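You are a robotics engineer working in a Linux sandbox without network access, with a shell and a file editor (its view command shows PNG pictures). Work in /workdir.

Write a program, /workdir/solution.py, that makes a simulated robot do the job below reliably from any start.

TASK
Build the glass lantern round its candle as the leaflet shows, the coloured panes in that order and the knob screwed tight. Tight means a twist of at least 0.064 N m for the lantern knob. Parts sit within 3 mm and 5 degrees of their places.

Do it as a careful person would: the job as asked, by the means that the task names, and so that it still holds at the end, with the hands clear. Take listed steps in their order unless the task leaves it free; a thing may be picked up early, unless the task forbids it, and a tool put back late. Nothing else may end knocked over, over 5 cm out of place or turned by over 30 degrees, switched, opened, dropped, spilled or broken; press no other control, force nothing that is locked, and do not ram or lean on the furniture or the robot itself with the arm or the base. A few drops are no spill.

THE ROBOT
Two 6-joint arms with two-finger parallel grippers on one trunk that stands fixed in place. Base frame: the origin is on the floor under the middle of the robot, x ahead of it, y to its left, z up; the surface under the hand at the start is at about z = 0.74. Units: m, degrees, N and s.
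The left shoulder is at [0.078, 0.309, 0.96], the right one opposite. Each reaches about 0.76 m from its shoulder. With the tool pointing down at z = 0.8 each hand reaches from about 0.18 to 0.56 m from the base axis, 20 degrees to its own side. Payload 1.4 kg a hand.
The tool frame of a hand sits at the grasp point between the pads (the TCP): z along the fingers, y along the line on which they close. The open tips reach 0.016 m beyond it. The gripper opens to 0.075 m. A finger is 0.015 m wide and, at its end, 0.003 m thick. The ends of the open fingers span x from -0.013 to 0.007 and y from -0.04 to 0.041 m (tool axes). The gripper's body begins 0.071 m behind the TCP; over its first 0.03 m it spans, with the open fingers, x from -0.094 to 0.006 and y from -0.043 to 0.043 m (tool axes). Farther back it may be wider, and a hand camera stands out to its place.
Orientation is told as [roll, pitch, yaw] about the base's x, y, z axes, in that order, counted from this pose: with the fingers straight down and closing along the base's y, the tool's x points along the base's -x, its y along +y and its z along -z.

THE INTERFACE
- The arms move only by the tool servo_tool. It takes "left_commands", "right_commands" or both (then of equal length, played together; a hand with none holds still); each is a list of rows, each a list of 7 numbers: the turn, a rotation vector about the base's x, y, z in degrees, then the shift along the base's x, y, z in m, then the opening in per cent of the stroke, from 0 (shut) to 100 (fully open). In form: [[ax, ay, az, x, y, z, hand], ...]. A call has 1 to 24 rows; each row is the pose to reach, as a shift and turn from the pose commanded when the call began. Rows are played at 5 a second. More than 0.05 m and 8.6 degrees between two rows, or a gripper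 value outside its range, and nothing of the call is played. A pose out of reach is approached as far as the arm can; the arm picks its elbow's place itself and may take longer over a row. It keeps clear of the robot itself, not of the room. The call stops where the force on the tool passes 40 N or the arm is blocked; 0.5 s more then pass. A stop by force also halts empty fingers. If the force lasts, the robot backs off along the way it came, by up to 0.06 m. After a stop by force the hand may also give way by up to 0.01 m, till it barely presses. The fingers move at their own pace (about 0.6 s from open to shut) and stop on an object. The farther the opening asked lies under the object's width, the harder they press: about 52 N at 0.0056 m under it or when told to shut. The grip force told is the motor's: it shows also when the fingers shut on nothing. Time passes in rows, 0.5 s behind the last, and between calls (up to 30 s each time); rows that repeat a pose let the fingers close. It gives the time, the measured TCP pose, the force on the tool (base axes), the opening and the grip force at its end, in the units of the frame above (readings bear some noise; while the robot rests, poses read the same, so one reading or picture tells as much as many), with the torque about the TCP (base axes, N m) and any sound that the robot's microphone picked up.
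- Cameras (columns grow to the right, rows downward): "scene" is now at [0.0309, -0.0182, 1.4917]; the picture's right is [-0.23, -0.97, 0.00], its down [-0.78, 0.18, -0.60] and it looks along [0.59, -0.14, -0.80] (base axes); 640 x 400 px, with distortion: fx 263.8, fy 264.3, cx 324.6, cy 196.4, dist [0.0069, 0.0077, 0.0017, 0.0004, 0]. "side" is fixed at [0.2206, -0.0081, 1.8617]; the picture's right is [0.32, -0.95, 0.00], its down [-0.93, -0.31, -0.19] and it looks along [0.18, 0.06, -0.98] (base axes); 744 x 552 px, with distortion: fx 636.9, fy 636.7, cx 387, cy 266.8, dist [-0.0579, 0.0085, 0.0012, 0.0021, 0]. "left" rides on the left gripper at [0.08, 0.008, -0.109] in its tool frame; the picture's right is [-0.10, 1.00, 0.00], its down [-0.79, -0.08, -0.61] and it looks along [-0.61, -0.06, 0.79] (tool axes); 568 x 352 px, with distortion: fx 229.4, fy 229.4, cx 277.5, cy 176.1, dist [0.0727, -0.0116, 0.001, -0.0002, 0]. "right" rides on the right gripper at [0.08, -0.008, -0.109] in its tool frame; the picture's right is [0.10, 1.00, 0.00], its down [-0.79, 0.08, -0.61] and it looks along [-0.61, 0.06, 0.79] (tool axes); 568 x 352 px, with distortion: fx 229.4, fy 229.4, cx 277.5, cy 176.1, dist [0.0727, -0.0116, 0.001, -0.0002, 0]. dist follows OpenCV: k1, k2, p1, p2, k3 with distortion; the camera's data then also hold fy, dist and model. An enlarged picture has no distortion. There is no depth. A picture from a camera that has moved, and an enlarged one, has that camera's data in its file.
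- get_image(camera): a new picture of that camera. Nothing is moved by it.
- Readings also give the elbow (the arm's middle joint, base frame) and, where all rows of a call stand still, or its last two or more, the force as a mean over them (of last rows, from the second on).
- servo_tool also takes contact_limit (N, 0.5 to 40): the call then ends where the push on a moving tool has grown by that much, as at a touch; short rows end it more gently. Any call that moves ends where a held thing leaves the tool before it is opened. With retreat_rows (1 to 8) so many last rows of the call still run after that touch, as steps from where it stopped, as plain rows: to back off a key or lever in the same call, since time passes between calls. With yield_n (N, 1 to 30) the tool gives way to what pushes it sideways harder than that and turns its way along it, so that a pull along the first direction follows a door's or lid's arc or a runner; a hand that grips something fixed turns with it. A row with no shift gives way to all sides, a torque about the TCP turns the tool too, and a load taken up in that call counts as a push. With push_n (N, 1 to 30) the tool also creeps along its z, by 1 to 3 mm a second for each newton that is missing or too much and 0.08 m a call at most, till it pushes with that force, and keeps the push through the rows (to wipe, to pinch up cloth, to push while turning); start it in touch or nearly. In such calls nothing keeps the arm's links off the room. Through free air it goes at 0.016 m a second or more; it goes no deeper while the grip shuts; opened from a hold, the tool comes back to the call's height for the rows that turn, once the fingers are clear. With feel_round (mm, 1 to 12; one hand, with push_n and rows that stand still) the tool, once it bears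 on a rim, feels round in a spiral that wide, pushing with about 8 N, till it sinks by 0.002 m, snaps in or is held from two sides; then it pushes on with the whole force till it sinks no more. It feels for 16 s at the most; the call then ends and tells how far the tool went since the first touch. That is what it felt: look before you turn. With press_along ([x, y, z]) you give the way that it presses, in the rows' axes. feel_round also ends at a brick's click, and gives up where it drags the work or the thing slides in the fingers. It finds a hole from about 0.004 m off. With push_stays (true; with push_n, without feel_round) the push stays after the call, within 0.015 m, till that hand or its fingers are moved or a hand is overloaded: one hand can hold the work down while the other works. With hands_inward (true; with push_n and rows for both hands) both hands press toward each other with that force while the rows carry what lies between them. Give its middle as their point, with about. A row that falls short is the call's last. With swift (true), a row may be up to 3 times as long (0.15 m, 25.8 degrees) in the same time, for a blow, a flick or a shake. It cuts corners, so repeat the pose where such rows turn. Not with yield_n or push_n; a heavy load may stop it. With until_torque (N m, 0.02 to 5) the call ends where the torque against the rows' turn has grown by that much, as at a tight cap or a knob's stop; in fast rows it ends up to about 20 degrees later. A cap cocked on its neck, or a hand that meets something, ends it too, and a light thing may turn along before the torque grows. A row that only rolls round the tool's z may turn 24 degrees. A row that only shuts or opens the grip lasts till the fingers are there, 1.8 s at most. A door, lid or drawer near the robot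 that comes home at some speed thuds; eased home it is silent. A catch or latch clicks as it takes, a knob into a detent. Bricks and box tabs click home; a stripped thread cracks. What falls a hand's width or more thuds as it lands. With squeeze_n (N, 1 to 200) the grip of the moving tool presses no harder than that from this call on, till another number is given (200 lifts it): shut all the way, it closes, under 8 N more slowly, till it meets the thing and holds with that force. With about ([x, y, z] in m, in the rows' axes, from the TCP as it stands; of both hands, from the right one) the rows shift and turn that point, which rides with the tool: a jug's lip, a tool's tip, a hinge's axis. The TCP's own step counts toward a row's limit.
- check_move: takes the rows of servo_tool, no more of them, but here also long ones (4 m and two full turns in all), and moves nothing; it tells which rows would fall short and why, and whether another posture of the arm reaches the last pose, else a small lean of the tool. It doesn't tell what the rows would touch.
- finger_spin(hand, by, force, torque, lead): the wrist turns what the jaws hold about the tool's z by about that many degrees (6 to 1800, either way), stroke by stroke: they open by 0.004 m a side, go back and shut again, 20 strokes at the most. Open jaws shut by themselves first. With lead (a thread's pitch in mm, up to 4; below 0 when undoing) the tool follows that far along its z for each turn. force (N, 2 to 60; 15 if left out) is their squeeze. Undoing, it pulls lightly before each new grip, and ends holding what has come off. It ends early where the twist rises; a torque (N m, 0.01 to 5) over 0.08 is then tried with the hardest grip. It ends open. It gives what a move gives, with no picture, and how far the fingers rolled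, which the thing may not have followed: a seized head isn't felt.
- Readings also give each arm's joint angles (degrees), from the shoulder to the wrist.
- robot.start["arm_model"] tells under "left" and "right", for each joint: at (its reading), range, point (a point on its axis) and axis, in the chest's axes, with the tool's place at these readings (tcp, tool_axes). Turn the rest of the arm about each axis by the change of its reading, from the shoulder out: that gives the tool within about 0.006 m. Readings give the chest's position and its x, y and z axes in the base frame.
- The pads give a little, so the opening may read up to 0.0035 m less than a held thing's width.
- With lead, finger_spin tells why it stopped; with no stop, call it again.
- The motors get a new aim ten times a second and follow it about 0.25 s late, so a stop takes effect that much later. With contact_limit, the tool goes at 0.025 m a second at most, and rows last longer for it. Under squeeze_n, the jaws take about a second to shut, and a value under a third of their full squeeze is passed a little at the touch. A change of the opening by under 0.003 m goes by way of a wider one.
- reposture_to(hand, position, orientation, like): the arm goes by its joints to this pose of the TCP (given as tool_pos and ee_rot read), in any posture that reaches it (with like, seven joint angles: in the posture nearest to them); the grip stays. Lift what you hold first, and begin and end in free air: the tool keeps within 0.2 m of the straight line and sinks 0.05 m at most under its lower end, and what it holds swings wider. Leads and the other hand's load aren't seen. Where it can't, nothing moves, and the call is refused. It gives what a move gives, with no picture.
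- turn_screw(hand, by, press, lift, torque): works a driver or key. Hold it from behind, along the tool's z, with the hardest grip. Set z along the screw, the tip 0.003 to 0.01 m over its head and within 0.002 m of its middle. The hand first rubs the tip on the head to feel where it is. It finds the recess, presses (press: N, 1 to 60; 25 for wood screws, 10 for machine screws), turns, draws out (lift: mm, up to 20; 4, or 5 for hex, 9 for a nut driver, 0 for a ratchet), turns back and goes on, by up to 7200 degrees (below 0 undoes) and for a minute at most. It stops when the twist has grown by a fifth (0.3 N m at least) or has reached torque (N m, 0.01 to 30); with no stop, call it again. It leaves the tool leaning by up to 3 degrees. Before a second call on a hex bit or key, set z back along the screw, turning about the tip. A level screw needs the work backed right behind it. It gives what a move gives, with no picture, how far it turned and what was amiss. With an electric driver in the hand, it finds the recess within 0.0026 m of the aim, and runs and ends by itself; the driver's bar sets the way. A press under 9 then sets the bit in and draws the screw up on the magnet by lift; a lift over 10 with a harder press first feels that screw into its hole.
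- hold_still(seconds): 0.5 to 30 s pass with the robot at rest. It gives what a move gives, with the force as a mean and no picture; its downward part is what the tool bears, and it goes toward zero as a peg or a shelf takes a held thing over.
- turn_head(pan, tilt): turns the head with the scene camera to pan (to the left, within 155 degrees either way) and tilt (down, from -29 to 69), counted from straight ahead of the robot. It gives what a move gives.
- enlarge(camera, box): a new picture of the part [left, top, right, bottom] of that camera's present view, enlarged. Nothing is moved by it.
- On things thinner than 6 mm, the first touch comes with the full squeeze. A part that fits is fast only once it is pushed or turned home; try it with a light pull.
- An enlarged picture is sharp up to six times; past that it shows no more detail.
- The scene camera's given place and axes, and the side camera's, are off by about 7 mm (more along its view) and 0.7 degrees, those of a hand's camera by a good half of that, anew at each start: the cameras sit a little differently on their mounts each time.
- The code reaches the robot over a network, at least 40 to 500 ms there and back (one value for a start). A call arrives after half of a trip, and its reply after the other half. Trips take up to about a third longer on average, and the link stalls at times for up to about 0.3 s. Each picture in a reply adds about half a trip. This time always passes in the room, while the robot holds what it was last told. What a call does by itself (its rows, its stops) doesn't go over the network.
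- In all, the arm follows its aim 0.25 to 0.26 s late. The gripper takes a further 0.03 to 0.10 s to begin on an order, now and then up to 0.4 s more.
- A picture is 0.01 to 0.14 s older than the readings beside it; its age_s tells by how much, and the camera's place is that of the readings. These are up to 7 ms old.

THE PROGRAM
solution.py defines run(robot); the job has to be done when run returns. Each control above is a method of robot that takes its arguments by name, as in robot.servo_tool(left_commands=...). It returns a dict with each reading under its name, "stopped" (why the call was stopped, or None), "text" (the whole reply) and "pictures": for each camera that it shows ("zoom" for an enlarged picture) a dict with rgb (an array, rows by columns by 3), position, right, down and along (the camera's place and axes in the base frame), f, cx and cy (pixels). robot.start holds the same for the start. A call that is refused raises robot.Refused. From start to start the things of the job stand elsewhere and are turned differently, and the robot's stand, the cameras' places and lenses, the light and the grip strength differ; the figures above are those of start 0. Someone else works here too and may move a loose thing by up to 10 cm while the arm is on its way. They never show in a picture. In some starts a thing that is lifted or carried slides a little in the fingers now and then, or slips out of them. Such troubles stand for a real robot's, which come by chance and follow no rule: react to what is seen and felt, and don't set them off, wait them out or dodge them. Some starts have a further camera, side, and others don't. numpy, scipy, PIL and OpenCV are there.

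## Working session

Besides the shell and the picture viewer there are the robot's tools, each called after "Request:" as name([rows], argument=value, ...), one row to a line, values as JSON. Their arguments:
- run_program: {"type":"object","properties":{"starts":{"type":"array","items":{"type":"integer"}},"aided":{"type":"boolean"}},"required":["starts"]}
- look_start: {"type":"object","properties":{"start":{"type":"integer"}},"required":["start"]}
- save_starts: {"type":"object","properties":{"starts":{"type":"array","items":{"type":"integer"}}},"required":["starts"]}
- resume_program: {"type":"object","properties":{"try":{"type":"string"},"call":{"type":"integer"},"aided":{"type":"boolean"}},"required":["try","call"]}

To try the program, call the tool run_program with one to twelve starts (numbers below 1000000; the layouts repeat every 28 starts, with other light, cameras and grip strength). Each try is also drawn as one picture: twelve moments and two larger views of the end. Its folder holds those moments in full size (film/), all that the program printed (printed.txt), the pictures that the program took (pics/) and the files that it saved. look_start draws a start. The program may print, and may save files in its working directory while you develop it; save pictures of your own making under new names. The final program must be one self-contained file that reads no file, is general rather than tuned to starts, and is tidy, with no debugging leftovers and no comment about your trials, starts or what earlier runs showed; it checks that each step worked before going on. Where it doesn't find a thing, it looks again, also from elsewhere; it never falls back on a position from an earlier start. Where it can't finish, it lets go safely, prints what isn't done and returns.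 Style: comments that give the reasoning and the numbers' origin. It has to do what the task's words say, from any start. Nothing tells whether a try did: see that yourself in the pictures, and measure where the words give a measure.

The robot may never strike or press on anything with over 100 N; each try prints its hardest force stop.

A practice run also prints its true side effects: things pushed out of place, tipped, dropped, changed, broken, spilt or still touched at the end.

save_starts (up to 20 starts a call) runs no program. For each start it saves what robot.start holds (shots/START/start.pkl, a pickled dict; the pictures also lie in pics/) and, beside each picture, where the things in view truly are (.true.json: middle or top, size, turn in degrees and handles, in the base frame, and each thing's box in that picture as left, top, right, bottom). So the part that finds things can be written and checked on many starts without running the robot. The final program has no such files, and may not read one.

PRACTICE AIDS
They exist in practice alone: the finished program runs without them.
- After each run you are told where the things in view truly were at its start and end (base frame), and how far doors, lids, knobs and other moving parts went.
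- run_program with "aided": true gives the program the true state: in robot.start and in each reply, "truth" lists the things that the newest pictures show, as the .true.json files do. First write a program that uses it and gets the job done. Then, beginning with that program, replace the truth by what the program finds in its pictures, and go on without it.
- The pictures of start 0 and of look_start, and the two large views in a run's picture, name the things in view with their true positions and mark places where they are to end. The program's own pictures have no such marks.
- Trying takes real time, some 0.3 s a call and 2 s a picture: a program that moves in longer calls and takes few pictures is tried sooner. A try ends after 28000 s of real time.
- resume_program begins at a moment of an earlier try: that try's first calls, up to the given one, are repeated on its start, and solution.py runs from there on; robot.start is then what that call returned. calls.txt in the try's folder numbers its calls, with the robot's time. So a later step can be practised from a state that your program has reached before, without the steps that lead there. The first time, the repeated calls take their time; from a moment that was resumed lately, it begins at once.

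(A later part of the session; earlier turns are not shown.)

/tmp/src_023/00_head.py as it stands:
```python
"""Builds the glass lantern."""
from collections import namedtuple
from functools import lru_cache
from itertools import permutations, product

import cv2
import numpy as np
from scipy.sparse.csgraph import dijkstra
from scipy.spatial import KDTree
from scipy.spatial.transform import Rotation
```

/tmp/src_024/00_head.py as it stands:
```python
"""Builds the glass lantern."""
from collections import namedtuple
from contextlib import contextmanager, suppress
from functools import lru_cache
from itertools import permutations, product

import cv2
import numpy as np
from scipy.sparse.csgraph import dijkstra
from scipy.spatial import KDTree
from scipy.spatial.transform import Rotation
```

```bash
cd /workdir; cat src/80_plan*
```

```text
# ---------------------------------------------------------------- planning
# A hand keeps its tilt from taking a part to seating it, and reaches little at the
# height of the posts' tops. "Ease" is 1 with room all round and under 0 where it can't.

EASY = 0.65
SPOT_SCALE = np.array([1, 1, 0.1])    # of x, y and yaw: the base's corners go 0.1 m per radian
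# Of links and fingers in the grip, before it and lifted. Only the grip is met to a millimetre.
AMPLE_GAPS = np.array([[14, 3.5], [14, 12], [14, 12]]) * MM
HEADROOM = 38 * MM                    # over a socket's mouth, for the hops


def stand_off(tool):
    """Where the open fingers are clear of the part that they hold at that pose."""
    return shifted(tool @ pose(p=(0, 0, -20 * MM)), 40 * MM * UP)


def standing(spots):
    """Poses on the table for rows of x, y and yaw."""
    spots = np.asarray(spots)
    T = np.tile(placed(0, 0, TABLE), (len(spots), 1, 1))
    T[:, :3, :3], T[:, :2, 3] = Rotation.from_rotvec(np.outer(spots[:, 2], UP)).as_matrix(), spots[:, :2]
    return T


def spot_of(thing):
    return np.r_[thing.pose[:2, 3], heading(thing.pose)]


def best_of(options):
    return max(options, key=lambda option: option[0])


class Planner(Kit):
    @contextmanager
    def supposing(self):
        """Inside, the things may be put anywhere in thought."""
        real = [(thing, dict(vars(thing))) for thing in self.things]
        yield
        for thing, state in real:
            vars(thing).update(state)

    def ease(self, arm, tools, opening, lift):
        """How well the hand gets to each of the tool poses, and from there lift higher."""
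        postures = arm.posture(np.stack([tools, stand_off(tools), shifted(tools, UP * lift)], -3))
        ease = np.minimum(arm.room(postures).min(-1) / (15 * DEG), 1)
        reached = ease > 0
        if reached.any():
            gaps = self.gaps(arm, postures[reached].reshape(-1, 6), opening, alone=True).reshape(-1, 3, 2)
            share = ((gaps - [0, 1 * MM]) / AMPLE_GAPS).min((1, 2))
            ease[reached] *= np.sign(share) * np.abs(share).clip(0, 1) ** 0.5
        return ease

    def setting_ease(self, arm, part, grips, T=None):
        """The ease of setting the part in its seat, or down at T, for each of its turns and each grip."""
        if T is not None:
            return self.ease(arm, (T @ part.turns)[:, None] @ grips, part.opening, HEADROOM)
        tools = (shifted(part.target, part.short * UP) @ part.turns)[:, None] @ grips
        ease = self.ease(arm, tools, part.opening, part.depth + HEADROOM)
        if part is self.knob:    # it must go on clockwise from there, by 60 degrees or better 120
            onward = np.minimum.accumulate([np.roll(ease, k, 0) for k in range(9)])
            ease = np.where(onward[4] > 0, onward[4:].clip(0).mean(0), -1)
        return ease

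    def best_turn(self, arm, tools, ease):
        """Among equally easy tool poses, the one with the straightest wrist."""
        return np.argmax(ease - 0.05 * np.nan_to_num(norm(arm.posture(tools)[:, 4:], axis=1)))

    def plan(self, part, T=None):
        """The ease, arm and grip with which the part is best taken to its seat, or to T."""
        options = []
        for arm in self.arms.values():
            tools = (part.pose @ part.turns)[:, None] @ part.grips
            take = self.ease(arm, tools, part.opening, 50 * MM)
            both = take.max(0)
            can = both > 0
            both[can] = np.minimum(both[can], self.setting_ease(arm, part, part.grips[can], T).max(0))
            g = np.argmax(both * part.merits)
            grip = part.turns[self.best_turn(arm, tools[:, g], take[:, g])] @ part.grips[g]
            options.append((both[g] * part.merits[g], arm, grip))
        return best_of(options)

    def share_out_corners(self):
        """The far corners come first, so that no hand has to reach over a standing
        post, and each gets the post that is best taken there."""
        seats = [placed(x * MM, y * MM, (BASE_TOP - TENON) * MM) for x, y in rectangle(PITCH)]
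        hand = min(SIDE, key=lambda hand: norm(self.post_holder.pose[:3, 3] - shoulder(hand)))
        seats.sort(key=lambda seat: -norm((self.base.pose @ seat)[:3, 3] - shoulder(hand)))
        for k, seat in enumerate(seats):
            for post in self.posts[k:]:
                post.seat = seat
            self.posts[k:] = sorted(self.posts[k:], key=lambda post: -self.plan(post)[0])

    def share_out_sides(self, first):
        """The base looks alike from all four sides, so the leaflet's ring may begin at any."""
        for pane in self.panes:
            side = first + PANES_FROM_ABOVE.index(pane.shape.colour)
            pane.seat = placed(0, 0, 0, side * np.pi / 2) @ placed(0, PITCH / 2 * MM, BASE_TOP * MM)

    def build_in_thought(self, parts, least):
        """Seats the parts in turn and gives the ease of the hardest, if that is over least."""
        ease = 1
        for part in parts:
            if ease > least:
                ease = min(ease, self.plan(part)[0])
            part.parent, part.value = part.host, part.seat
        return ease

    def best_ring(self, least=0):
        """The ease of the hardest pane, and the side where the ring begins for that."""
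        options = []
        for first in range(4):
            with self.supposing():
                self.share_out_sides(first)
                options.append((self.build_in_thought(self.panes, least), first))
            least = max(least, options[-1][0])
        return best_of(options)

    def outlook(self, T, least):
        """The ease of the hardest of the large parts with the base at T, if that is over least."""
        with self.supposing():
            self.base.value, self.knob.known = T, False
            self.build_in_thought(self.parts[:6], 1)
            ease = self.best_ring(least)[0]
            return min(ease, self.plan(self.roof)[0]) if ease > least else ease

    def elbow_room(self, part, spots, others):
        """The gap between the part at each of the spots and each of the other things."""
        rim = carried(standing(spots), part.shape.hull[part.shape.hull[:, 2] < 8 * MM] * [1, 1, 0] + 8 * MM * UP)
        gaps = [thing.shape.distance(apply(inv(thing.pose), rim)) for thing in others]
        return np.min(gaps + [self.on_table(rim) + 10 * MM], 2)

    def stations(self, movable):
        """Ways along which the base can slide, first to where a hand best reaches over all its
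        sides; each with those of the movable things that stand in it."""
        steps = np.mgrid[-26:5, -16:19, -10:11].reshape(3, -1).T * 10 * MM
        steps = steps[np.argsort(norm(steps, axis=1))]
        spots = spot_of(self.base) + steps / SPOT_SCALE
        fixed = [thing for thing in self.things if thing.parent is None and thing not in [self.base, *movable]]
        gaps = self.elbow_room(self.base, spots, fixed).min(0)
        free = gaps >= min(6 * MM, gaps[0])
        spots, tree = spots[free], KDTree(steps[free])
        met = self.elbow_room(self.base, spots, movable)[:-1] < 10 * MM
        toll = 1 + (12 * MM / gaps[free].clip(3 * MM)) ** 2 + 3 * met.sum(0)
        graph = tree.sparse_distance_matrix(tree, 18 * MM, output_type="coo_matrix").multiply(toll)
        lengths, before = dijkstra(graph, indices=0, return_predecessors=True)
        arm = min(self.arms.values(), key=lambda arm: norm(self.pane_holder.pose[:3, 3] - shoulder(arm.hand)))
        room = np.full(len(spots), 20 * DEG)
        for pane in self.panes:
            tools = standing(spots)[:, None, None] @ (pane.seat @ pane.turns)[:, None] @ pane.grips[23:32:2]
            both = [arm.room(arm.posture(shifted(tools, UP * z))) for z in (0, pane.depth + HEADROOM)]
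            room = np.minimum(room, np.min(both, 0).max((1, 2)))
        merit = room - 0.5 * norm(spots[:, :2] - shoulder(arm.hand)[:2], axis=1) - 0.3 * lengths
        for _ in range(40):
            way = [merit.argmax()]
            if np.isfinite(merit.max()):
                while way[0]:
                    way.insert(0, before[way[0]])
                yield spots[way], [thing for thing, hit in zip(movable, met[:, way].any(1)) if hit]
            merit[norm((spots - spots[way[-1]]) * SPOT_SCALE, axis=1) < 22 * MM] = -np.inf

    def handle(self, way):
        """The ease, arm and grip with which the base is best drawn along the way."""
        base, options = self.base, []
        upright = base.grips[:, 2, 2] < -np.cos(36 * DEG)    # else no finger fits in the recess
        grips = (base.turns[:, None] @ base.grips[upright]).reshape(-1, 4, 4)
        with self.supposing():
            base.known = False
            for arm in self.arms.values():
                tools = standing([*way[::3], way[-1]])[:, None] @ grips
                ease = self.ease(arm, tools, base.opening, HOP).min(0)
                ease *= np.tile(base.merits[upright], len(base.turns))
                g = self.best_turn(arm, base.pose @ grips, ease)
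                options.append((ease[g], arm, grips[g]))
        return best_of(options)

    def can_slide(self, way, met):
        with self.supposing():
            for part in met:
                ease, part.value = self.plan_aside(part, way)
                if ease < EASY / 2:
                    return False
            return self.handle(way)[0] > EASY / 3

    def plan_station(self, enough):
        """The way along which the base is best moved, unless the ease is enough as it stands, and what must
        first get out of that way. A move has to gain a tenth, and as much again for each thing set aside."""
        best, choice = max(self.outlook(self.base.pose, 0), 0), (None, [])
        for way, met in self.stations([self.cup, self.candle, self.knob]) if best < enough else ():
            if best > EASY:
                break
            worth = 0.9 ** (1 + len(met))
            ease = worth * self.outlook(standing(way)[-1], best / worth)
            if ease > best and self.can_slide(way, met):
                best, choice = ease, (way, met)
        return choice

    def vacant(self, part, T):
        others = [thing for thing in self.things if thing.parent is None and thing is not part]
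        return bool(self.elbow_room(part, [[*T[:2, 3], heading(T)]], others).min() > 3 * MM)

    def free_spots(self, part, way):
        """Poses on the table, off the base's way, where the part has room; near and roomy ones first."""
        spots = np.mgrid[0.25:0.62:0.02, -0.46:0.46:0.02, 0:1].reshape(3, -1).T + [0, 0, heading(part.pose)]
        others = [thing for thing in self.things if thing.parent is None and thing is not part]
        gaps = self.elbow_room(part, spots, others).min(0)
        with self.supposing():
            for T in standing(way):
                self.base.value = T
                gaps = np.minimum(gaps, self.elbow_room(part, spots, [self.base])[0])
        order = np.argsort(norm(spots - spot_of(part), axis=1) - 8 * np.minimum(gaps, 45 * MM))
        return standing(spots[order[gaps[order] > 18 * MM]])

    def plan_aside(self, part, way):
        """The ease and the pose of a free spot to which the part can be taken now, and from
        which it can be taken to its seat in its turn, once the base has gone the way."""
        best = 0, None
        for T in self.free_spots(part, way):
            with self.supposing():
                self.base.value, part.value = standing(way)[-1], T
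                self.build_in_thought(self.parts[:self.parts.index(part)], 1)
                later = self.plan(part)[0]
            if later > best[0]:
                best = best_of([best, (min(later, self.plan(part, T)[0]), T)])
            if best[0] > 0.8 * EASY:
                break
        return best
```

```bash
cd /workdir; cat src/00_head.py src/10_geometry.py src/20_shapes.py
```

```text
"""Builds the glass lantern."""
from collections import Counter, namedtuple
from contextlib import contextmanager, suppress
from functools import lru_cache
from itertools import permutations, product

import cv2
import numpy as np
from scipy.sparse.csgraph import dijkstra
from scipy.spatial import KDTree
from scipy.spatial.transform import Rotation


# ---------------------------------------------------------------- geometry

MM = 1e-3
DEG = np.pi / 180
UP = np.array([0.0, 0.0, 1.0])
TABLE = 0.74    # defines height; what the real one differs by counts as the arms' error
norm = np.linalg.norm
inv = np.linalg.inv


def turn(vector):
    return cv2.Rodrigues(np.asarray(vector, float))[0]


def turn_vector(matrix):
    return Rotation.from_matrix(matrix).as_rotvec()


def pose(R=np.eye(3), p=(0, 0, 0)):
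    T = np.eye(4)
    T[:3, :3], T[:3, 3] = R, p
    return T


def placed(x, y, z, yaw=0.0):
    return pose(turn(UP * yaw), (x, y, z))


def shifted(T, by):
    return pose(p=by) @ T


def heading(T):
    return np.arctan2(T[1, 0], T[0, 0])


def apply(T, points):
    return np.asarray(points, float) @ T[:3, :3].T + T[:3, 3]


def carried(frames, points):
    """apply() for many frames at once; columns past the third are kept as they are."""
    out = np.empty(frames.shape[:-2] + points.shape)
    out[..., :3] = points[:, :3] @ np.swapaxes(frames[..., :3, :3], -1, -2) + frames[..., None, :3, 3]
    out[..., 3:] = points[:, 3:]
    return out


def from_twist(d):
    return pose(turn(d[:3]), d[3:])


def to_twist(T):
    return np.r_[turn_vector(T[:3, :3]), T[:3, 3]]


def spread(degrees, mm):
    """Standard deviations of a pose: three turns, then three shifts."""
    return np.r_[np.ones(3) * degrees * DEG, np.ones(3) * mm * MM]


# ---------------------------------------------------------------- arm kinematics
# Lengths and ranges are those of robot.start["arm_model"], restated for the
# posture with the upper arm upright, the forearm level and the tool down.

SIDE = {"left": 1, "right": -1}
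JOINT_AXES = (2, 1, 1, 1, 0, 2)
JOINT_OFFSETS = np.array([[0, 0, 0], [0.02, 0, 0], [0, 0, 0.264], [0.245, 0, 0.06],
                          [0, 0, -0.074], [0, 0, 0]])
TOOL_DOWN = np.diag([-1.0, 1.0, -1.0])
WRIST_TO_TCP = pose(TOOL_DOWN, (-0.044, 0, -0.1663))
ELBOW_STRAIGHT = -np.arctan2(JOINT_OFFSETS[3, 0], JOINT_OFFSETS[3, 2])
# Less than the full range: the hand keeps off its own pedestal, and the elbow stays bent.
JOINT_MIN = np.array([-148, -38, -72, -178, -88, -118]) * DEG
JOINT_MAX = np.array([148, 118, 85, -2, 88, 118]) * DEG


def shoulder(hand):
    return np.array([0.06, 0.3 * SIDE[hand], 0.96])


def link_frames(hand, q):
    """Frames of the six links and of the tool, for one posture or many."""
    q = np.asarray(q)
    T, frames = pose(p=shoulder(hand)), []
    for j, axis in enumerate(JOINT_AXES):
        a, b = (axis + 1) % 3, (axis + 2) % 3
        step = np.empty(q.shape[:-1] + (4, 4))
        step[...] = pose(p=JOINT_OFFSETS[j])
        step[..., a, a] = step[..., b, b] = np.cos(q[..., j])
        step[..., b, a] = np.sin(q[..., j])
        step[..., a, b] = -step[..., b, a]
        T = T @ step
        frames.append(T)
    return frames + [T @ WRIST_TO_TCP]


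def forward(hand, q):
    return link_frames(hand, q)[-1]


def inverse(hand, T):
    """Elbow-up joint angles for one tool pose or many; NaN where it is too far."""
    W = T @ inv(WRIST_TO_TCP)
    x, y, z = np.moveaxis(W[..., :3, 3] - shoulder(hand), -1, 0)
    q1 = np.arctan2(y, x)
    c, s = np.cos(q1)[..., None], np.sin(q1)[..., None]
    outward = c * W[..., 0, :3] + s * W[..., 1, :3]
    across = c * W[..., 1, :3] - s * W[..., 0, :3]
    pitch = np.arctan2(outward[..., 2], W[..., 2, 2])
    q5 = -np.arcsin(np.clip(across[..., 2], -1, 1))
    q6 = np.arctan2(across[..., 0], across[..., 1])
    lead, upper, fore, drop = norm(JOINT_OFFSETS[1:5], axis=1)
    out, up = np.hypot(x, y) - lead + drop * np.sin(pitch), z + drop * np.cos(pitch)
    cosine = (out ** 2 + up ** 2 - upper ** 2 - fore ** 2) / (2 * upper * fore)
    bend = np.arccos(np.where(np.abs(cosine) < 1, cosine, np.nan))
    q2 = np.arctan2(out, up) - np.arctan2(fore * np.sin(bend), upper + fore * np.cos(bend))
    q3 = bend + ELBOW_STRAIGHT
    return np.stack([q1, q2, q3, pitch - q2 - q3, q5, q6], -1)


def joint_room(q):
    """How far the nearest joint is from its end. A nearly straight elbow turns much for
    little reach, so for it each 5 mm of reach to spare, after the first, count as 3 degrees."""
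    bend = np.maximum(q[..., 2] - ELBOW_STRAIGHT, 0)
    spare = norm(JOINT_OFFSETS[2:4], axis=1).sum() * (1 - np.cos(bend / 2))
    room = np.minimum(np.minimum(q - JOINT_MIN, JOINT_MAX - q).min(-1), (spare / (5 * MM) - 1) * 3 * DEG)
    return np.nan_to_num(room, nan=-1.0)


def jacobian(hand, q, point):
    """Turn and shift of a point that rides with the tool, per radian of each joint."""
    frames = link_frames(hand, q)
    axes = np.array([F[:3, k] for F, k in zip(frames, JOINT_AXES)])
    levers = apply(frames[-1], point) - np.array([F[:3, 3] for F in frames[:6]])
    return np.r_[axes.T, np.cross(axes, levers).T]


def levers(hand, q, point):
    """The torque on each joint per newton of weight at a point that rides with the tool."""
    frames = link_frames(hand, q)
    centre = (frames[-1] @ np.r_[point, 1])[..., :3]
    return np.stack([-np.cross(F[..., :3, k], centre - F[..., :3, 3])[..., 2]
                     for F, k in zip(frames, JOINT_AXES)], -1)


def read_pose(reply, hand):
    R = Rotation.from_euler("xyz", reply[hand + "_ee_rot"], degrees=True).as_matrix()
    return pose(R @ TOOL_DOWN, reply[hand + "_tool_pos"])


def read_joints(reply, hand):
    """The joint readings, sharpened by the tool's: 0.1 degree is nearly 1 mm there."""
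    a, s = reply[hand + "_joint angles"], SIDE[hand]
    q = np.array([-s * a[0], a[1], a[3] - 90, a[4] - 90, s * (a[5] - 90), s * a[6]]) * DEG
    T, told = forward(hand, q), read_pose(reply, hand)
    gap = np.r_[turn_vector(told[:3, :3] @ T[:3, :3].T), told[:3, 3] - T[:3, 3]]
    weight = 0.04 * DEG / spread(0.04, 0.06)
    J = jacobian(hand, q, (0, 0, 0)) * weight[:, None]
    return q + np.linalg.solve(J.T @ J + np.eye(6), J.T @ (gap * weight))


def camera_pose(picture):
    U, _, V = np.linalg.svd(np.c_[picture["right"], picture["down"], picture["along"]])
    return pose(U @ V, picture["position"])


# ---------------------------------------------------------------- shapes

def rectangle(length, width=None, x=0, y=0):
    half = np.array([length, width or length]) / 2
    return np.array([[1, -1], [1, 1], [-1, 1], [-1, -1]]) * half + [x, y]


def circle(count):
    angles = (np.arange(count) + 0.5) * 2 * np.pi / count
    return np.c_[np.cos(angles), np.sin(angles)]


def at_height(outline, z):
    return np.c_[outline, np.full(len(outline), z)] * MM


class Shape:
    """The edges that the cameras look for, and the convex solids that hide
    other things and are kept clear of. Sizes go in as mm; z = 0 is the foot."""

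    def __init__(self, symmetry=1, colour="warm"):
        self.symmetry = symmetry    # turns about z that look alike; 0 if round
        self.yaws = np.arange(0, 360 / symmetry, 4) * DEG if symmetry else [0]
        self.colour, self.glass = colour, colour in PANES_FROM_ABOVE
        self.edges, self.cones, self.solids = [], [], []
        self.hull = np.zeros((0, 3))

    def line(self, a, b):
        self.edges.append(np.array([[a, b]], float) * MM)

    def loop(self, outline, z):
        for a, b in zip(outline, np.roll(outline, -1, 0)):
            self.line([*a, z], [*b, z])

    def ring(self, radius, z, x=0, y=0):
        """A circle as short tangents, so that every sample lies on it."""
        rays = circle(48 if radius > 10 else 16)
        points, along = rays * radius + [x, y], rays[:, ::-1] * [-0.05, 0.05]
        tangents = np.stack([at_height(points - along, z), at_height(points + along, z)], 1)
        self.edges += np.split(tangents, 4)

    def solid(self, lower, z0, z1, upper=None):
        a, b = at_height(lower, z0), at_height(lower if upper is None else upper, z1)
        normals = np.cross(np.roll(a + b, -1, 0) - a - b, b - a)
        normals /= norm(normals, axis=1)[:, None]
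        self.solids.append((np.r_[normals, [UP, -UP]],
                            np.r_[(normals * a).sum(1), z1 * MM, -z0 * MM]))
        rims = zip(np.r_[a, b, a], np.r_[np.roll(a, 1, 0), np.roll(b, 1, 0), b])
        points = [np.linspace(p, q, int(norm(q - p) / (16 * MM)) + 2) for p, q in rims]
        self.hull = np.unique(np.concatenate([self.hull] + points).round(5), axis=0)
        self.middle = (self.hull.min(0) + self.hull.max(0)) / 2
        self.radius = norm(self.hull - self.middle, axis=1).max()

    def prism(self, lower, z0, z1, upper=None, foot=True):
        upper = lower if upper is None else upper
        self.solid(lower, z0, z1, upper)
        self.loop(upper, z1)
        if foot:
            self.loop(lower, z0)
        for a, b in zip(lower, upper):
            self.line([*a, z0], [*b, z1])

    def lathe(self, profile, rings=()):
        for (r0, z0), (r1, z1) in zip(profile, profile[1:]):
            self.cones.append(np.array([r0, z0, r1, z1]) * MM)
            rays = circle(12 if r0 > 5 else 6)
            self.solid(rays * r0, z0, z1, rays * r1)
        for i in rings:
            self.ring(*profile[i])

    def segments(self, eye):
        """All edges, with the round parts' outlines as seen from eye, and each one's number."""
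        edges = list(self.edges)
        bearing, distance = np.arctan2(eye[1], eye[0]), np.hypot(eye[0], eye[1])
        for r0, z0, r1, z1 in self.cones:
            cosine = (r0 + (r1 - r0) * (eye[2] - z0) / (z1 - z0)) / distance
            if abs(cosine) < 1:
                for a in bearing + np.arccos(cosine) * np.array([1, -1]):
                    ray = np.array([np.cos(a), np.sin(a)])
                    edges.append(np.array([[[*ray * r0, z0], [*ray * r1, z1]]]))
        return np.concatenate(edges), np.repeat(np.arange(len(edges)), list(map(len, edges)))

    def hides(self, eye, points, grow):
        """Which of the points have one of the solids, grown so much, between them and eye."""
        hidden = np.zeros(len(points), bool)
        for normals, offsets in self.solids:
            a, b = points @ normals.T - offsets - grow, normals @ eye - offsets - grow
            crossing = a / np.where(a == b, 1, a - b)
            enter = np.where(a > 0, np.where(b < 0, crossing, 2), 0).max(1)
            leave = np.where((a <= 0) & (b > 0), crossing, 1).min(1)
            hidden |= enter < leave
        return hidden

    def distance(self, points):
        """Distance to the nearest solid; too small, never too large, off its corners."""
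        return np.min([(points @ n.T - d).max(-1) for n, d in self.solids], 0)


# The kit's sizes in mm, measured on enlarged pictures of its parts.
PITCH = 110             # between the sockets of the base, and the holes of the roof
BASE_TOP = 26
TENON = 15              # the length of a post's square foot
POST_TOP = 140          # from the post's foot, without the pin
PANE = (98, 3, 122)
CHIMNEY_TOP = 64
STUD_TOP = 73
PANES_FROM_ABOVE = ("red", "yellow", "green", "blue")    # the leaflet's ring, anticlockwise


def base_shape():
    shape = Shape(4, "grey")
    shape.prism(rectangle(150), 0, BASE_TOP, foot=False)    # its foot is lost in shadow
    for x, y in rectangle(PITCH):
        shape.loop(rectangle(13, 13, x, y), BASE_TOP)
    shape.ring(24.75, BASE_TOP)
    return shape


def cup_shape():
    shape = Shape(0)
    shape.lathe([(23.5, 0), (23.5, 31.8)], rings=(0, 1))
    shape.ring(21.25, 31.8)
    return shape


def candle_shape():
    shape = Shape(0, "wax")
    shape.lathe([(19, 0), (19, 66.5), (17, 69.3)], rings=(0, 2))
    shape.solid(rectangle(2), 69, 77)
    return shape


def post_shape():
    shape = Shape(4)
    shape.prism(rectangle(12), 2, TENON)
    shape.solid(rectangle(20), TENON + 0.5, POST_TOP)
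    side = np.array([10 - 10j, 10 - 2.25j, 5 - 2.25j, 5 + 2.25j, 10 + 2.25j])    # with its groove
    outline = np.array([(corner.real, corner.imag) for k in range(4) for corner in side * 1j ** k])
    shape.loop(outline, TENON + 0.5)
    shape.loop(outline, POST_TOP)
    for x, y in outline[np.abs(outline).max(1) > 9]:
        shape.line([x, y, TENON], [x, y, POST_TOP])
    shape.solid(circle(6) * 3.3, POST_TOP, POST_TOP + 10)
    return shape


def pane_shape(colour):
    shape = Shape(2, colour)
    shape.prism(rectangle(*PANE[:2]), 0, PANE[2])
    return shape


def roof_shape():
    shape = Shape(4)
    shape.prism(rectangle(140), 0, 12)
    for x, y in rectangle(PITCH):
        shape.ring(4.1, 12, x, y)
    shape.prism(rectangle(94.2), 13.9, 40, rectangle(35.7))
    shape.lathe([(16.6, 40), (16.6, CHIMNEY_TOP)], rings=(1,))
    shape.lathe([(2.7, CHIMNEY_TOP), (2.7, STUD_TOP)])
    return shape


def knob_shape():
    shape = Shape(0)
    shape.lathe([(11, 0), (11, 7)], rings=(0,))
    shape.lathe([(14, 7), (14, 20.1), (11.1, 24.9), (5, 27.7)], rings=(0, 1, 2))
    return shape


def block_shape(length, width, height):
    shape = Shape(2)
    shape.prism(rectangle(length, width), 0, height, foot=False)
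    return shape


def leaflet_shape():
    """An A3 card that leans back on a stand and faces the robot."""
    shape = Shape(1, "pale")
    shape.yaws = np.arange(-48, 49, 4) * DEG
    shape.solid(rectangle(190, 420, 28), 0, 265, rectangle(4, 420, 69))
    corners = [(-67, -210, 1), (-67, 210, 1), (67, 210, 265), (67, -210, 265)]
    for a, b in zip(corners, np.roll(corners, 1, 0)):
        shape.line(a, b)
    return shape


# ---------------------------------------------------------------- the arm's body
# Measured on pictures that one hand took of the other, in mm.

# Sections of a finger in the tool frame: z, least x, most x, thickness.
FINGER = np.array([[-65, -90, 9, 23], [-50, -56, 8, 21], [-40, -43, 8, 17],
                   [-20, -29, 7, 10], [0, -17, 6, 5], [16, -7, 5, 3]])
STROKE = 75 * MM
PAD = np.array([-3, 0, 6]) * MM    # the middle of the finger pads
# Balls (x, y, z, radius) round the upper arm, the forearm, the wrist and, in the
# tool frame, round the gripper's body and its camera.
LINK_BALLS = {
    1: [(0, 0, z, 48) for z in (70, 135, 200, 264)],
    2: [(x, 0, 60, 42) for x in (50, 100, 150, 200, 245)],
    3: [(38, 0, -30, 42), (68, 0, -74, 42), (0, 0, -74, 42)],
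    6: [(x, y, -79, 16) for x in (-78, -55, -32, -9) for y in (-31, 0, 31)]
       + [(-44, 0, -120, 36), (-75, 0, -100, 22), (85, 0, -120, 24)]
       + [(x, 0, -123, 12) for x in (5, 28, 50)]}


@lru_cache
def finger_shape(opening):
    shape = Shape()
    for side in (1, -1):
        cuts = [rectangle(x1 - x0, thick, (x0 + x1) / 2, side * (opening / MM + thick) / 2)
                for _, x0, x1, thick in FINGER]
        for i in range(len(FINGER) - 1):
            shape.solid(cuts[i], FINGER[i, 0], FINGER[i + 1, 0], cuts[i + 1])
    shape.solid(rectangle(98, 90, -43), -92, -65)
    return shape


@lru_cache
def finger_balls(opening):
    balls = []
    for z in (14.5, 7, -1, -9, -18, -28, -40, -55):
        x0, x1, thick = (np.interp(z, FINGER[:, 0], column) for column in FINGER.T[1:])
        for x in np.linspace(x0 + thick / 2, x1 - thick / 2, 3 if z > -50 else 4):
            balls += [(x, side * (opening / MM + thick) / 2, z, thick / 2) for side in (1, -1)]
    return np.array(balls) * MM


def link_balls(frames):
    return np.concatenate([carried(frames[k], np.array(balls) * MM)
                           for k, balls in LINK_BALLS.items()], -2)
```

```bash
cd /workdir; cat src/30_belief.py src/40_vision.py
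```

```text
# ---------------------------------------------------------------- what is believed
# The readings are off by degrees and the fits are to half a millimetre, so one
# Kalman filter holds every unknown: the arms' and cameras' errors and the pose
# of each thing. Every picture of a known thing sharpens all of them together.

SLOTS = 6 * 30


def adjoint(T):
    """Takes a small turn and shift in the frame T into the frame that T is given in."""
    A = np.kron(np.eye(2), T[:3, :3])
    A[3:, :3] = np.cross(T[:3, 3], T[:3, :3].T).T
    return A


class Belief:
    def __init__(self):
        self.covariance = np.zeros((SLOTS, SLOTS))
        self.unknowns = []

    def correct(self, change):
        for unknown in self.unknowns:
            unknown.correct(change[unknown.slot])


class Unknown:
    """Six numbers of the belief."""

    def __init__(self, belief, value, sigma):
        self.belief = belief
        self.slot = slice(6 * len(belief.unknowns), 6 * len(belief.unknowns) + 6)
        belief.unknowns.append(self)
        self.reset(value, sigma)

    def reset(self, value, sigma, keep=0.0):
        """Starts afresh, but for the share keep of the old ties to the other unknowns."""
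        P = self.belief.covariance
        P[self.slot] *= keep
        P[:, self.slot] *= keep
        P[self.slot, self.slot] += (1 - keep ** 2) * np.diag(np.square(sigma))
        self.value = value

    def correct(self, change):
        self.value = self.value + change


class Frame(Unknown):
    """A pose that rides on a parent; without one it stands in the room."""

    def __init__(self, belief, parent, value, sigma):
        super().__init__(belief, value, sigma)
        self.parent = parent

    def correct(self, change):
        self.value = self.value @ from_twist(change)

    @property
    def pose(self):
        return self.parent.pose @ self.value if self.parent else self.value

    def sensitivity(self):
        """How the frame moves in the room with each number of the belief."""
        J = self.parent.sensitivity() if self.parent else np.zeros((6, SLOTS))
        J[:, self.slot] += adjoint(self.pose)
        return J

    def against(self, other):
        """The same as seen from another frame, in this one's own axes."""
        return adjoint(inv(self.pose)) @ (self.sensitivity() - (other.sensitivity() if other else 0))

    def doubt(self, other):
        """Covariance of this pose as seen from another frame."""
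        J = self.against(other)
        return J @ self.belief.covariance @ J.T + np.diag(spread(0.001, 0.001) ** 2)

    def ride_on(self, parent):
        A = np.eye(SLOTS)
        A[self.slot] = self.against(parent)
        self.belief.covariance = A @ self.belief.covariance @ A.T
        self.value = inv(parent.pose) @ self.pose if parent else self.pose
        self.parent = parent

    def loosen(self, covariance):
        self.belief.covariance[self.slot, self.slot] += covariance

    def observe(self, other, relative, information):
        """Takes in the likeliest pose in the other frame and how firmly it was measured."""
        J, C = self.against(other), self.doubt(other)
        PJ = self.belief.covariance @ J.T
        for _ in range(2):    # once more, since a correction by degrees isn't linear
            gap = to_twist(inv(self.pose) @ other.pose @ relative)
            self.belief.correct(PJ @ np.linalg.solve(C, gap))
        gain = np.linalg.solve(np.eye(6) + information @ C, information)
        self.belief.covariance -= PJ @ (gain + gain.T) @ PJ.T / 2


# ---------------------------------------------------------------- pictures

# Hue and its half range (degrees), least and most saturation, least brightness.
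COLOURS = {"table": (217, 14, 0.2, 0.6, 60), "grey": (0, 181, 0, 0.2, 60),
           "pale": (0, 181, 0, 0.22, 150), "warm": (28, 38, 0.14, 1, 25),
           "wax": (35, 40, 0, 0.55, 80), "red": (355, 20, 0.45, 1, 25),
           "yellow": (42, 20, 0.4, 1, 40), "green": (130, 45, 0.4, 1, 20),
           "blue": (236, 18, 0.52, 1, 25)}
DIRECTIONS = 12    # edges are sorted into so many directions


class View:
    """An enlarged picture (these have no distortion), made ready for matching edges."""

    def __init__(self, picture):
        self.rgb = np.ascontiguousarray(picture["rgb"])
        self.f, self.centre = picture["f"], np.array([picture["cx"], picture["cy"]])
        self.size = np.array(self.rgb.shape[1::-1])
        values = self.rgb.astype(np.float32) + 8
        # Squaring undoes the camera's gamma, which would draw edges to their dark side.
        self.light = cv2.GaussianBlur(values ** 2, (0, 0), 0.8)
        # The root does the opposite, so that edges in the shade are found too.
        soft = cv2.GaussianBlur(22 * np.sqrt(values), (0, 0), 1.1)
        gx, gy = cv2.Sobel(soft, cv2.CV_32F, 1, 0), cv2.Sobel(soft, cv2.CV_32F, 0, 1)
        channel = np.hypot(gx, gy).argmax(2)[..., None]
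        gx, gy = (np.take_along_axis(g, channel, 2)[..., 0] for g in (gx, gy))
        self.grain = np.median(np.hypot(gx, gy))
        edges = cv2.Canny((4 * gx).astype(np.int16), (4 * gy).astype(np.int16),
                          32 + 6 * self.grain, 72 + 12 * self.grain, L2gradient=True) > 0
        rows, columns = np.nonzero(edges)
        angles = np.arctan2(gy[edges], gx[edges])
        self.gaps = np.full((DIRECTIONS, *edges.shape), 99, np.float32)
        for k in range(DIRECTIONS):
            blank = np.ones(edges.shape, np.uint8)
            blank[rows, columns] = np.abs(np.sin(angles - k * np.pi / DIRECTIONS)) > 0.3
            self.gaps[k, 1:-1, 1:-1] = cv2.distanceTransform(blank, cv2.DIST_L2, 3)[1:-1, 1:-1]

    def pixels(self, points):
        return self.centre + self.f * points[..., :2] / np.maximum(points[..., 2:], 0.01)

    def inside(self, pixels, margin=4):
        return ((pixels > margin) & (pixels < self.size - 1 - margin)).all(-1)

    def index(self, pixels):
        whole = np.rint(pixels).clip(0, self.size - 1).astype(int)
        return whole[..., 1], whole[..., 0]

    def mask(self, colour):
        hue, half, least, most, bright = COLOURS[colour]
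        h, s, v = cv2.split(cv2.cvtColor(cv2.GaussianBlur(self.rgb.astype(np.float32), (0, 0), 1),
                                         cv2.COLOR_RGB2HSV))
        return (np.abs((h - hue + 180) % 360 - 180) < half) & (s >= least) & (s <= most) & (v > bright)

    def across(self, points, tangents):
        """Pixels of points on edges, and the unit vectors across the edges there."""
        pixels = self.pixels(points)
        along = self.pixels(points + 0.1 * MM * tangents) - pixels
        return pixels, along[..., ::-1] * [-1, 1] / (norm(along, axis=-1, keepdims=True) + 1e-12)

    def match(self, pixels, normals, tolerance):
        """About the share of the points that have an edge of their direction so near."""
        k = np.rint(np.arctan2(normals[..., 1], normals[..., 0]) * DIRECTIONS / np.pi).astype(int)
        return (1 / (1 + (self.gaps[(k % DIRECTIONS, *self.index(pixels))] / tolerance) ** 2)).mean(-1)

    def snap(self, pixels, normals, reach):
        """How far along each normal the best edge lies, and its contrast (0 if none)."""
        steps = np.arange(-reach - 1.5, reach + 1.6, 0.5)
        lines = pixels[:, None] + steps[:, None] * normals[:, None]
        aside = normals[:, None, ::-1] * [1.5, -1.5]
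        profile = np.mean([cv2.remap(self.light, (lines + k * aside).astype(np.float32), None,
                                     cv2.INTER_CUBIC, borderMode=cv2.BORDER_REPLICATE)
                           for k in (-1, 0, 1)], 0)
        slope = norm(profile[:, 2:] - profile[:, :-2], axis=2)
        before, here, after, steps = slope[:, :-2], slope[:, 1:-1], slope[:, 2:], steps[2:-2]
        soft = 22 * np.abs(profile) ** 0.25
        contrast = norm(soft[:, 3:-1] - soft[:, 1:-3], axis=2)
        contrast *= (here >= before) & (here > after) & (contrast > 2 + 0.3 * self.grain)
        merit = contrast / (contrast + 8) * np.exp(-0.85 * (steps / reach) ** 2)
        best = np.arange(len(merit)), merit.argmax(1)
        peak = 0.25 * (after - before)[best] / np.maximum((2 * here - before - after)[best], 1e-6)
        return steps[best[1]] + peak.clip(-0.25, 0.25), contrast[best]


def edge_samples(shape, view, T, hidden=None, margin=4):
    """Points on the edges that show with the shape at T in the camera's frame,
    some 6 pixels apart, with their tangents and the numbers of their edges."""
    eye = inv(T)[:3, 3]
    segments, numbers = shape.segments(eye)
    ends = view.pixels(apply(T, segments))
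    counts = (norm(ends[:, 1] - ends[:, 0], axis=1) // 6).clip(1, 80).astype(int)
    which = np.repeat(np.arange(len(segments)), counts)
    share = np.concatenate([np.arange(1, n + 1) / (n + 1) for n in counts])
    along = segments[which, 1] - segments[which, 0]
    points = segments[which, 0] + share[:, None] * along
    # Of glass only the outline shows well: edges with none of it behind them either.
    tested = 2 * points - eye if shape.glass else points
    shown = view.inside(view.pixels(apply(T, points)), margin)
    shown &= ~shape.hides(eye, tested, -0.1 * MM)
    if hidden and shown.any():
        shown[shown] = ~hidden(apply(T, points[shown]))
    return points[shown], (along / norm(along, axis=1)[:, None])[shown], numbers[which][shown]


def search(view, T, samples, doubt, random):
    """The twist of the pose T, within its doubt, that lays the samples best on edges.
    Random poses are bred with a shrinking tolerance."""
    points, tangents, numbers = samples
    # Short edges get more than their share: they alone fix a long thing lengthwise.
    shares = np.cumsum(np.bincount(numbers)[numbers] ** -0.5)
    some = np.searchsorted(shares, np.linspace(0, shares[-1], 160))
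    points, seen = points[some], apply(T, points[some])
    pixels, normals = view.across(seen, tangents[some] @ T[:3, :3].T)
    root = np.linalg.cholesky(doubt)
    moves = (np.cross(root[:3].T[:, None], points) + root[3:].T[:, None]) @ T[:3, :3].T
    flow = (view.pixels(seen + moves / 100) - pixels).reshape(6, -1) * 100
    power, modes = np.linalg.eigh(flow @ flow.T / len(points))
    swing = np.sqrt(np.maximum(power, 1e-9))    # pixels per standard deviation of each mode
    moves = modes.T @ moves.reshape(6, -1)
    tolerance = max(1.5, swing.max() / 7)
    count = int(np.clip(30 * np.maximum(swing / tolerance, 1).prod(), 200, 3000))
    brood = np.r_[np.zeros((1, 6)), random.normal(0, 1.3, (count, 6))]
    while True:
        moved = view.pixels(seen + (brood @ moves).reshape(len(brood), -1, 3))
        merit = view.match(moved, normals, tolerance) - 0.004 * (brood ** 2).sum(1)
        best = brood[np.argsort(-merit)[:max(count // 80, 10)]]
        if tolerance < 1.5:
            return root @ modes @ best[0]
        scatter = random.normal(size=(20 * len(best), 6)) * np.minimum(0.6 * tolerance / swing, 0.5)
        brood = np.r_[best, np.repeat(best, 20, 0) + scatter]
        tolerance *= 0.75


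Fit = namedtuple("Fit", "pose information quality pixels good")


def fit(shape, view, expected, doubt, hidden, random):
    """The shape's likeliest pose in the camera's frame; None if too little of it is in view.
    The quality is the share of the samples that end on an edge."""
    samples = edge_samples(shape, view, expected, hidden, -20)
    if len(samples[0]) < 15:
        return None
    T = expected @ from_twist(search(view, expected, samples, doubt, random))
    prior = inv(doubt)
    for reach in (5, 4, 3, 2.5, 2.5):
        points, tangents, numbers = edge_samples(shape, view, T, hidden)
        if len(points) < 15:
            return None
        seen = apply(T, points)
        pixels, normals = view.across(seen, tangents @ T[:3, :3].T)
        offsets, contrast = view.snap(pixels, normals, reach)
        scale = view.f / seen[:, 2]
        slope = np.c_[normals, -(normals * seen[:, :2]).sum(1) / seen[:, 2]] * scale[:, None] @ T[:3, :3]
        J = np.c_[np.cross(points, slope), slope]
        # Each sample has 0.3 px of noise. All of an edge share a further 0.15 px, and
        # 0.1 mm because the real edge is rounded, so a long edge counts little more.
        shared = np.hypot(0.15, 0.1 * MM * scale)
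        trust = contrast / (contrast + 6) / (0.3 ** 2 + np.bincount(numbers)[numbers] * shared ** 2)
        misses, pull = offsets, prior @ to_twist(inv(expected) @ T)
        for _ in range(3):
            weights = trust / (1 + (misses / (0.25 * reach + shared)) ** 2) ** 2
            information = J.T @ (J * weights[:, None])
            step = np.linalg.solve(information + prior, J.T @ (weights * offsets) - pull)
            misses = offsets - J @ step
        T = T @ from_twist(step)
    good = (contrast > 0) & (np.abs(misses) < 0.6 + 2.5 * shared)
    return Fit(T, information, good.mean(), view.pixels(apply(T, points)), good)


def sweep(shape, view, camera, rest, wanted, on_table):
    """Poses on the table, best first, at which the shape (lying as rest says)
    covers wanted pixels and its edges fall on the picture's."""
    step = max(4 * MM, shape.radius / 14)    # 4 degrees move its rim by as much
    spots = np.mgrid[0.1:1.0:step, -0.65:0.65:step].reshape(2, -1).T
    spots = np.c_[spots, np.full(len(spots), TABLE)][on_table(spots) > 0]
    into_view = inv(camera)
    centres = apply(into_view, spots + UP * apply(rest, shape.middle)[2])
    near = cv2.dilate(wanted.astype(np.uint8), np.ones((25, 25))) > 0
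    spots = spots[near[view.index(view.pixels(centres))] & view.inside(view.pixels(centres))]
    if not len(spots):
        return []
    # Turns are counted from the line of sight, so that the same edges show at every spot.
    bearing = np.arctan2(*(spots - camera[:3, 3]).T[1::-1])
    frames = np.tile(np.eye(4), (len(spots), 1, 1))
    frames[:, :3, :3], frames[:, :3, 3] = Rotation.from_rotvec(np.outer(bearing, UP)).as_matrix(), spots
    probes = shape.hull[np.linspace(0, len(shape.hull) - 1, 16).astype(int)] * 0.75 + shape.middle * 0.25
    merits, poses = [], []
    for yaw in shape.yaws if abs(rest[2, 2]) > 0.9 else np.arange(0, 360, 4) * DEG:
        T = into_view @ frames @ placed(0, 0, 0, yaw) @ rest
        filled = wanted[view.index(view.pixels(carried(T, probes)))].mean(1)
        T, filled = T[filled > 0.5], filled[filled > 0.5]
        if len(T):
            points, tangents, _ = edge_samples(shape, view, T[len(T) // 2], margin=-999)
            some = np.linspace(0, len(points) - 1, 70).astype(int)
            pixels, normals = view.across(carried(T, points[some]),
                                          tangents[some] @ np.swapaxes(T[:, :3, :3], 1, 2))
            merit = view.match(pixels, normals, 0.8 * step * view.f / T[:, 2:3, 3]) * (1 + filled)
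            best = np.argsort(-merit)[:200]
            merits.append(merit[best])
            poses.append(camera @ T[best])
    found = []
    for T in np.concatenate(poses)[np.argsort(-np.concatenate(merits))[:300]] if poses else []:
        if all(norm(T[:3, 3] - other[:3, 3]) > 3 * step for other in found):
            found.append(T)
    return found[:3]
```

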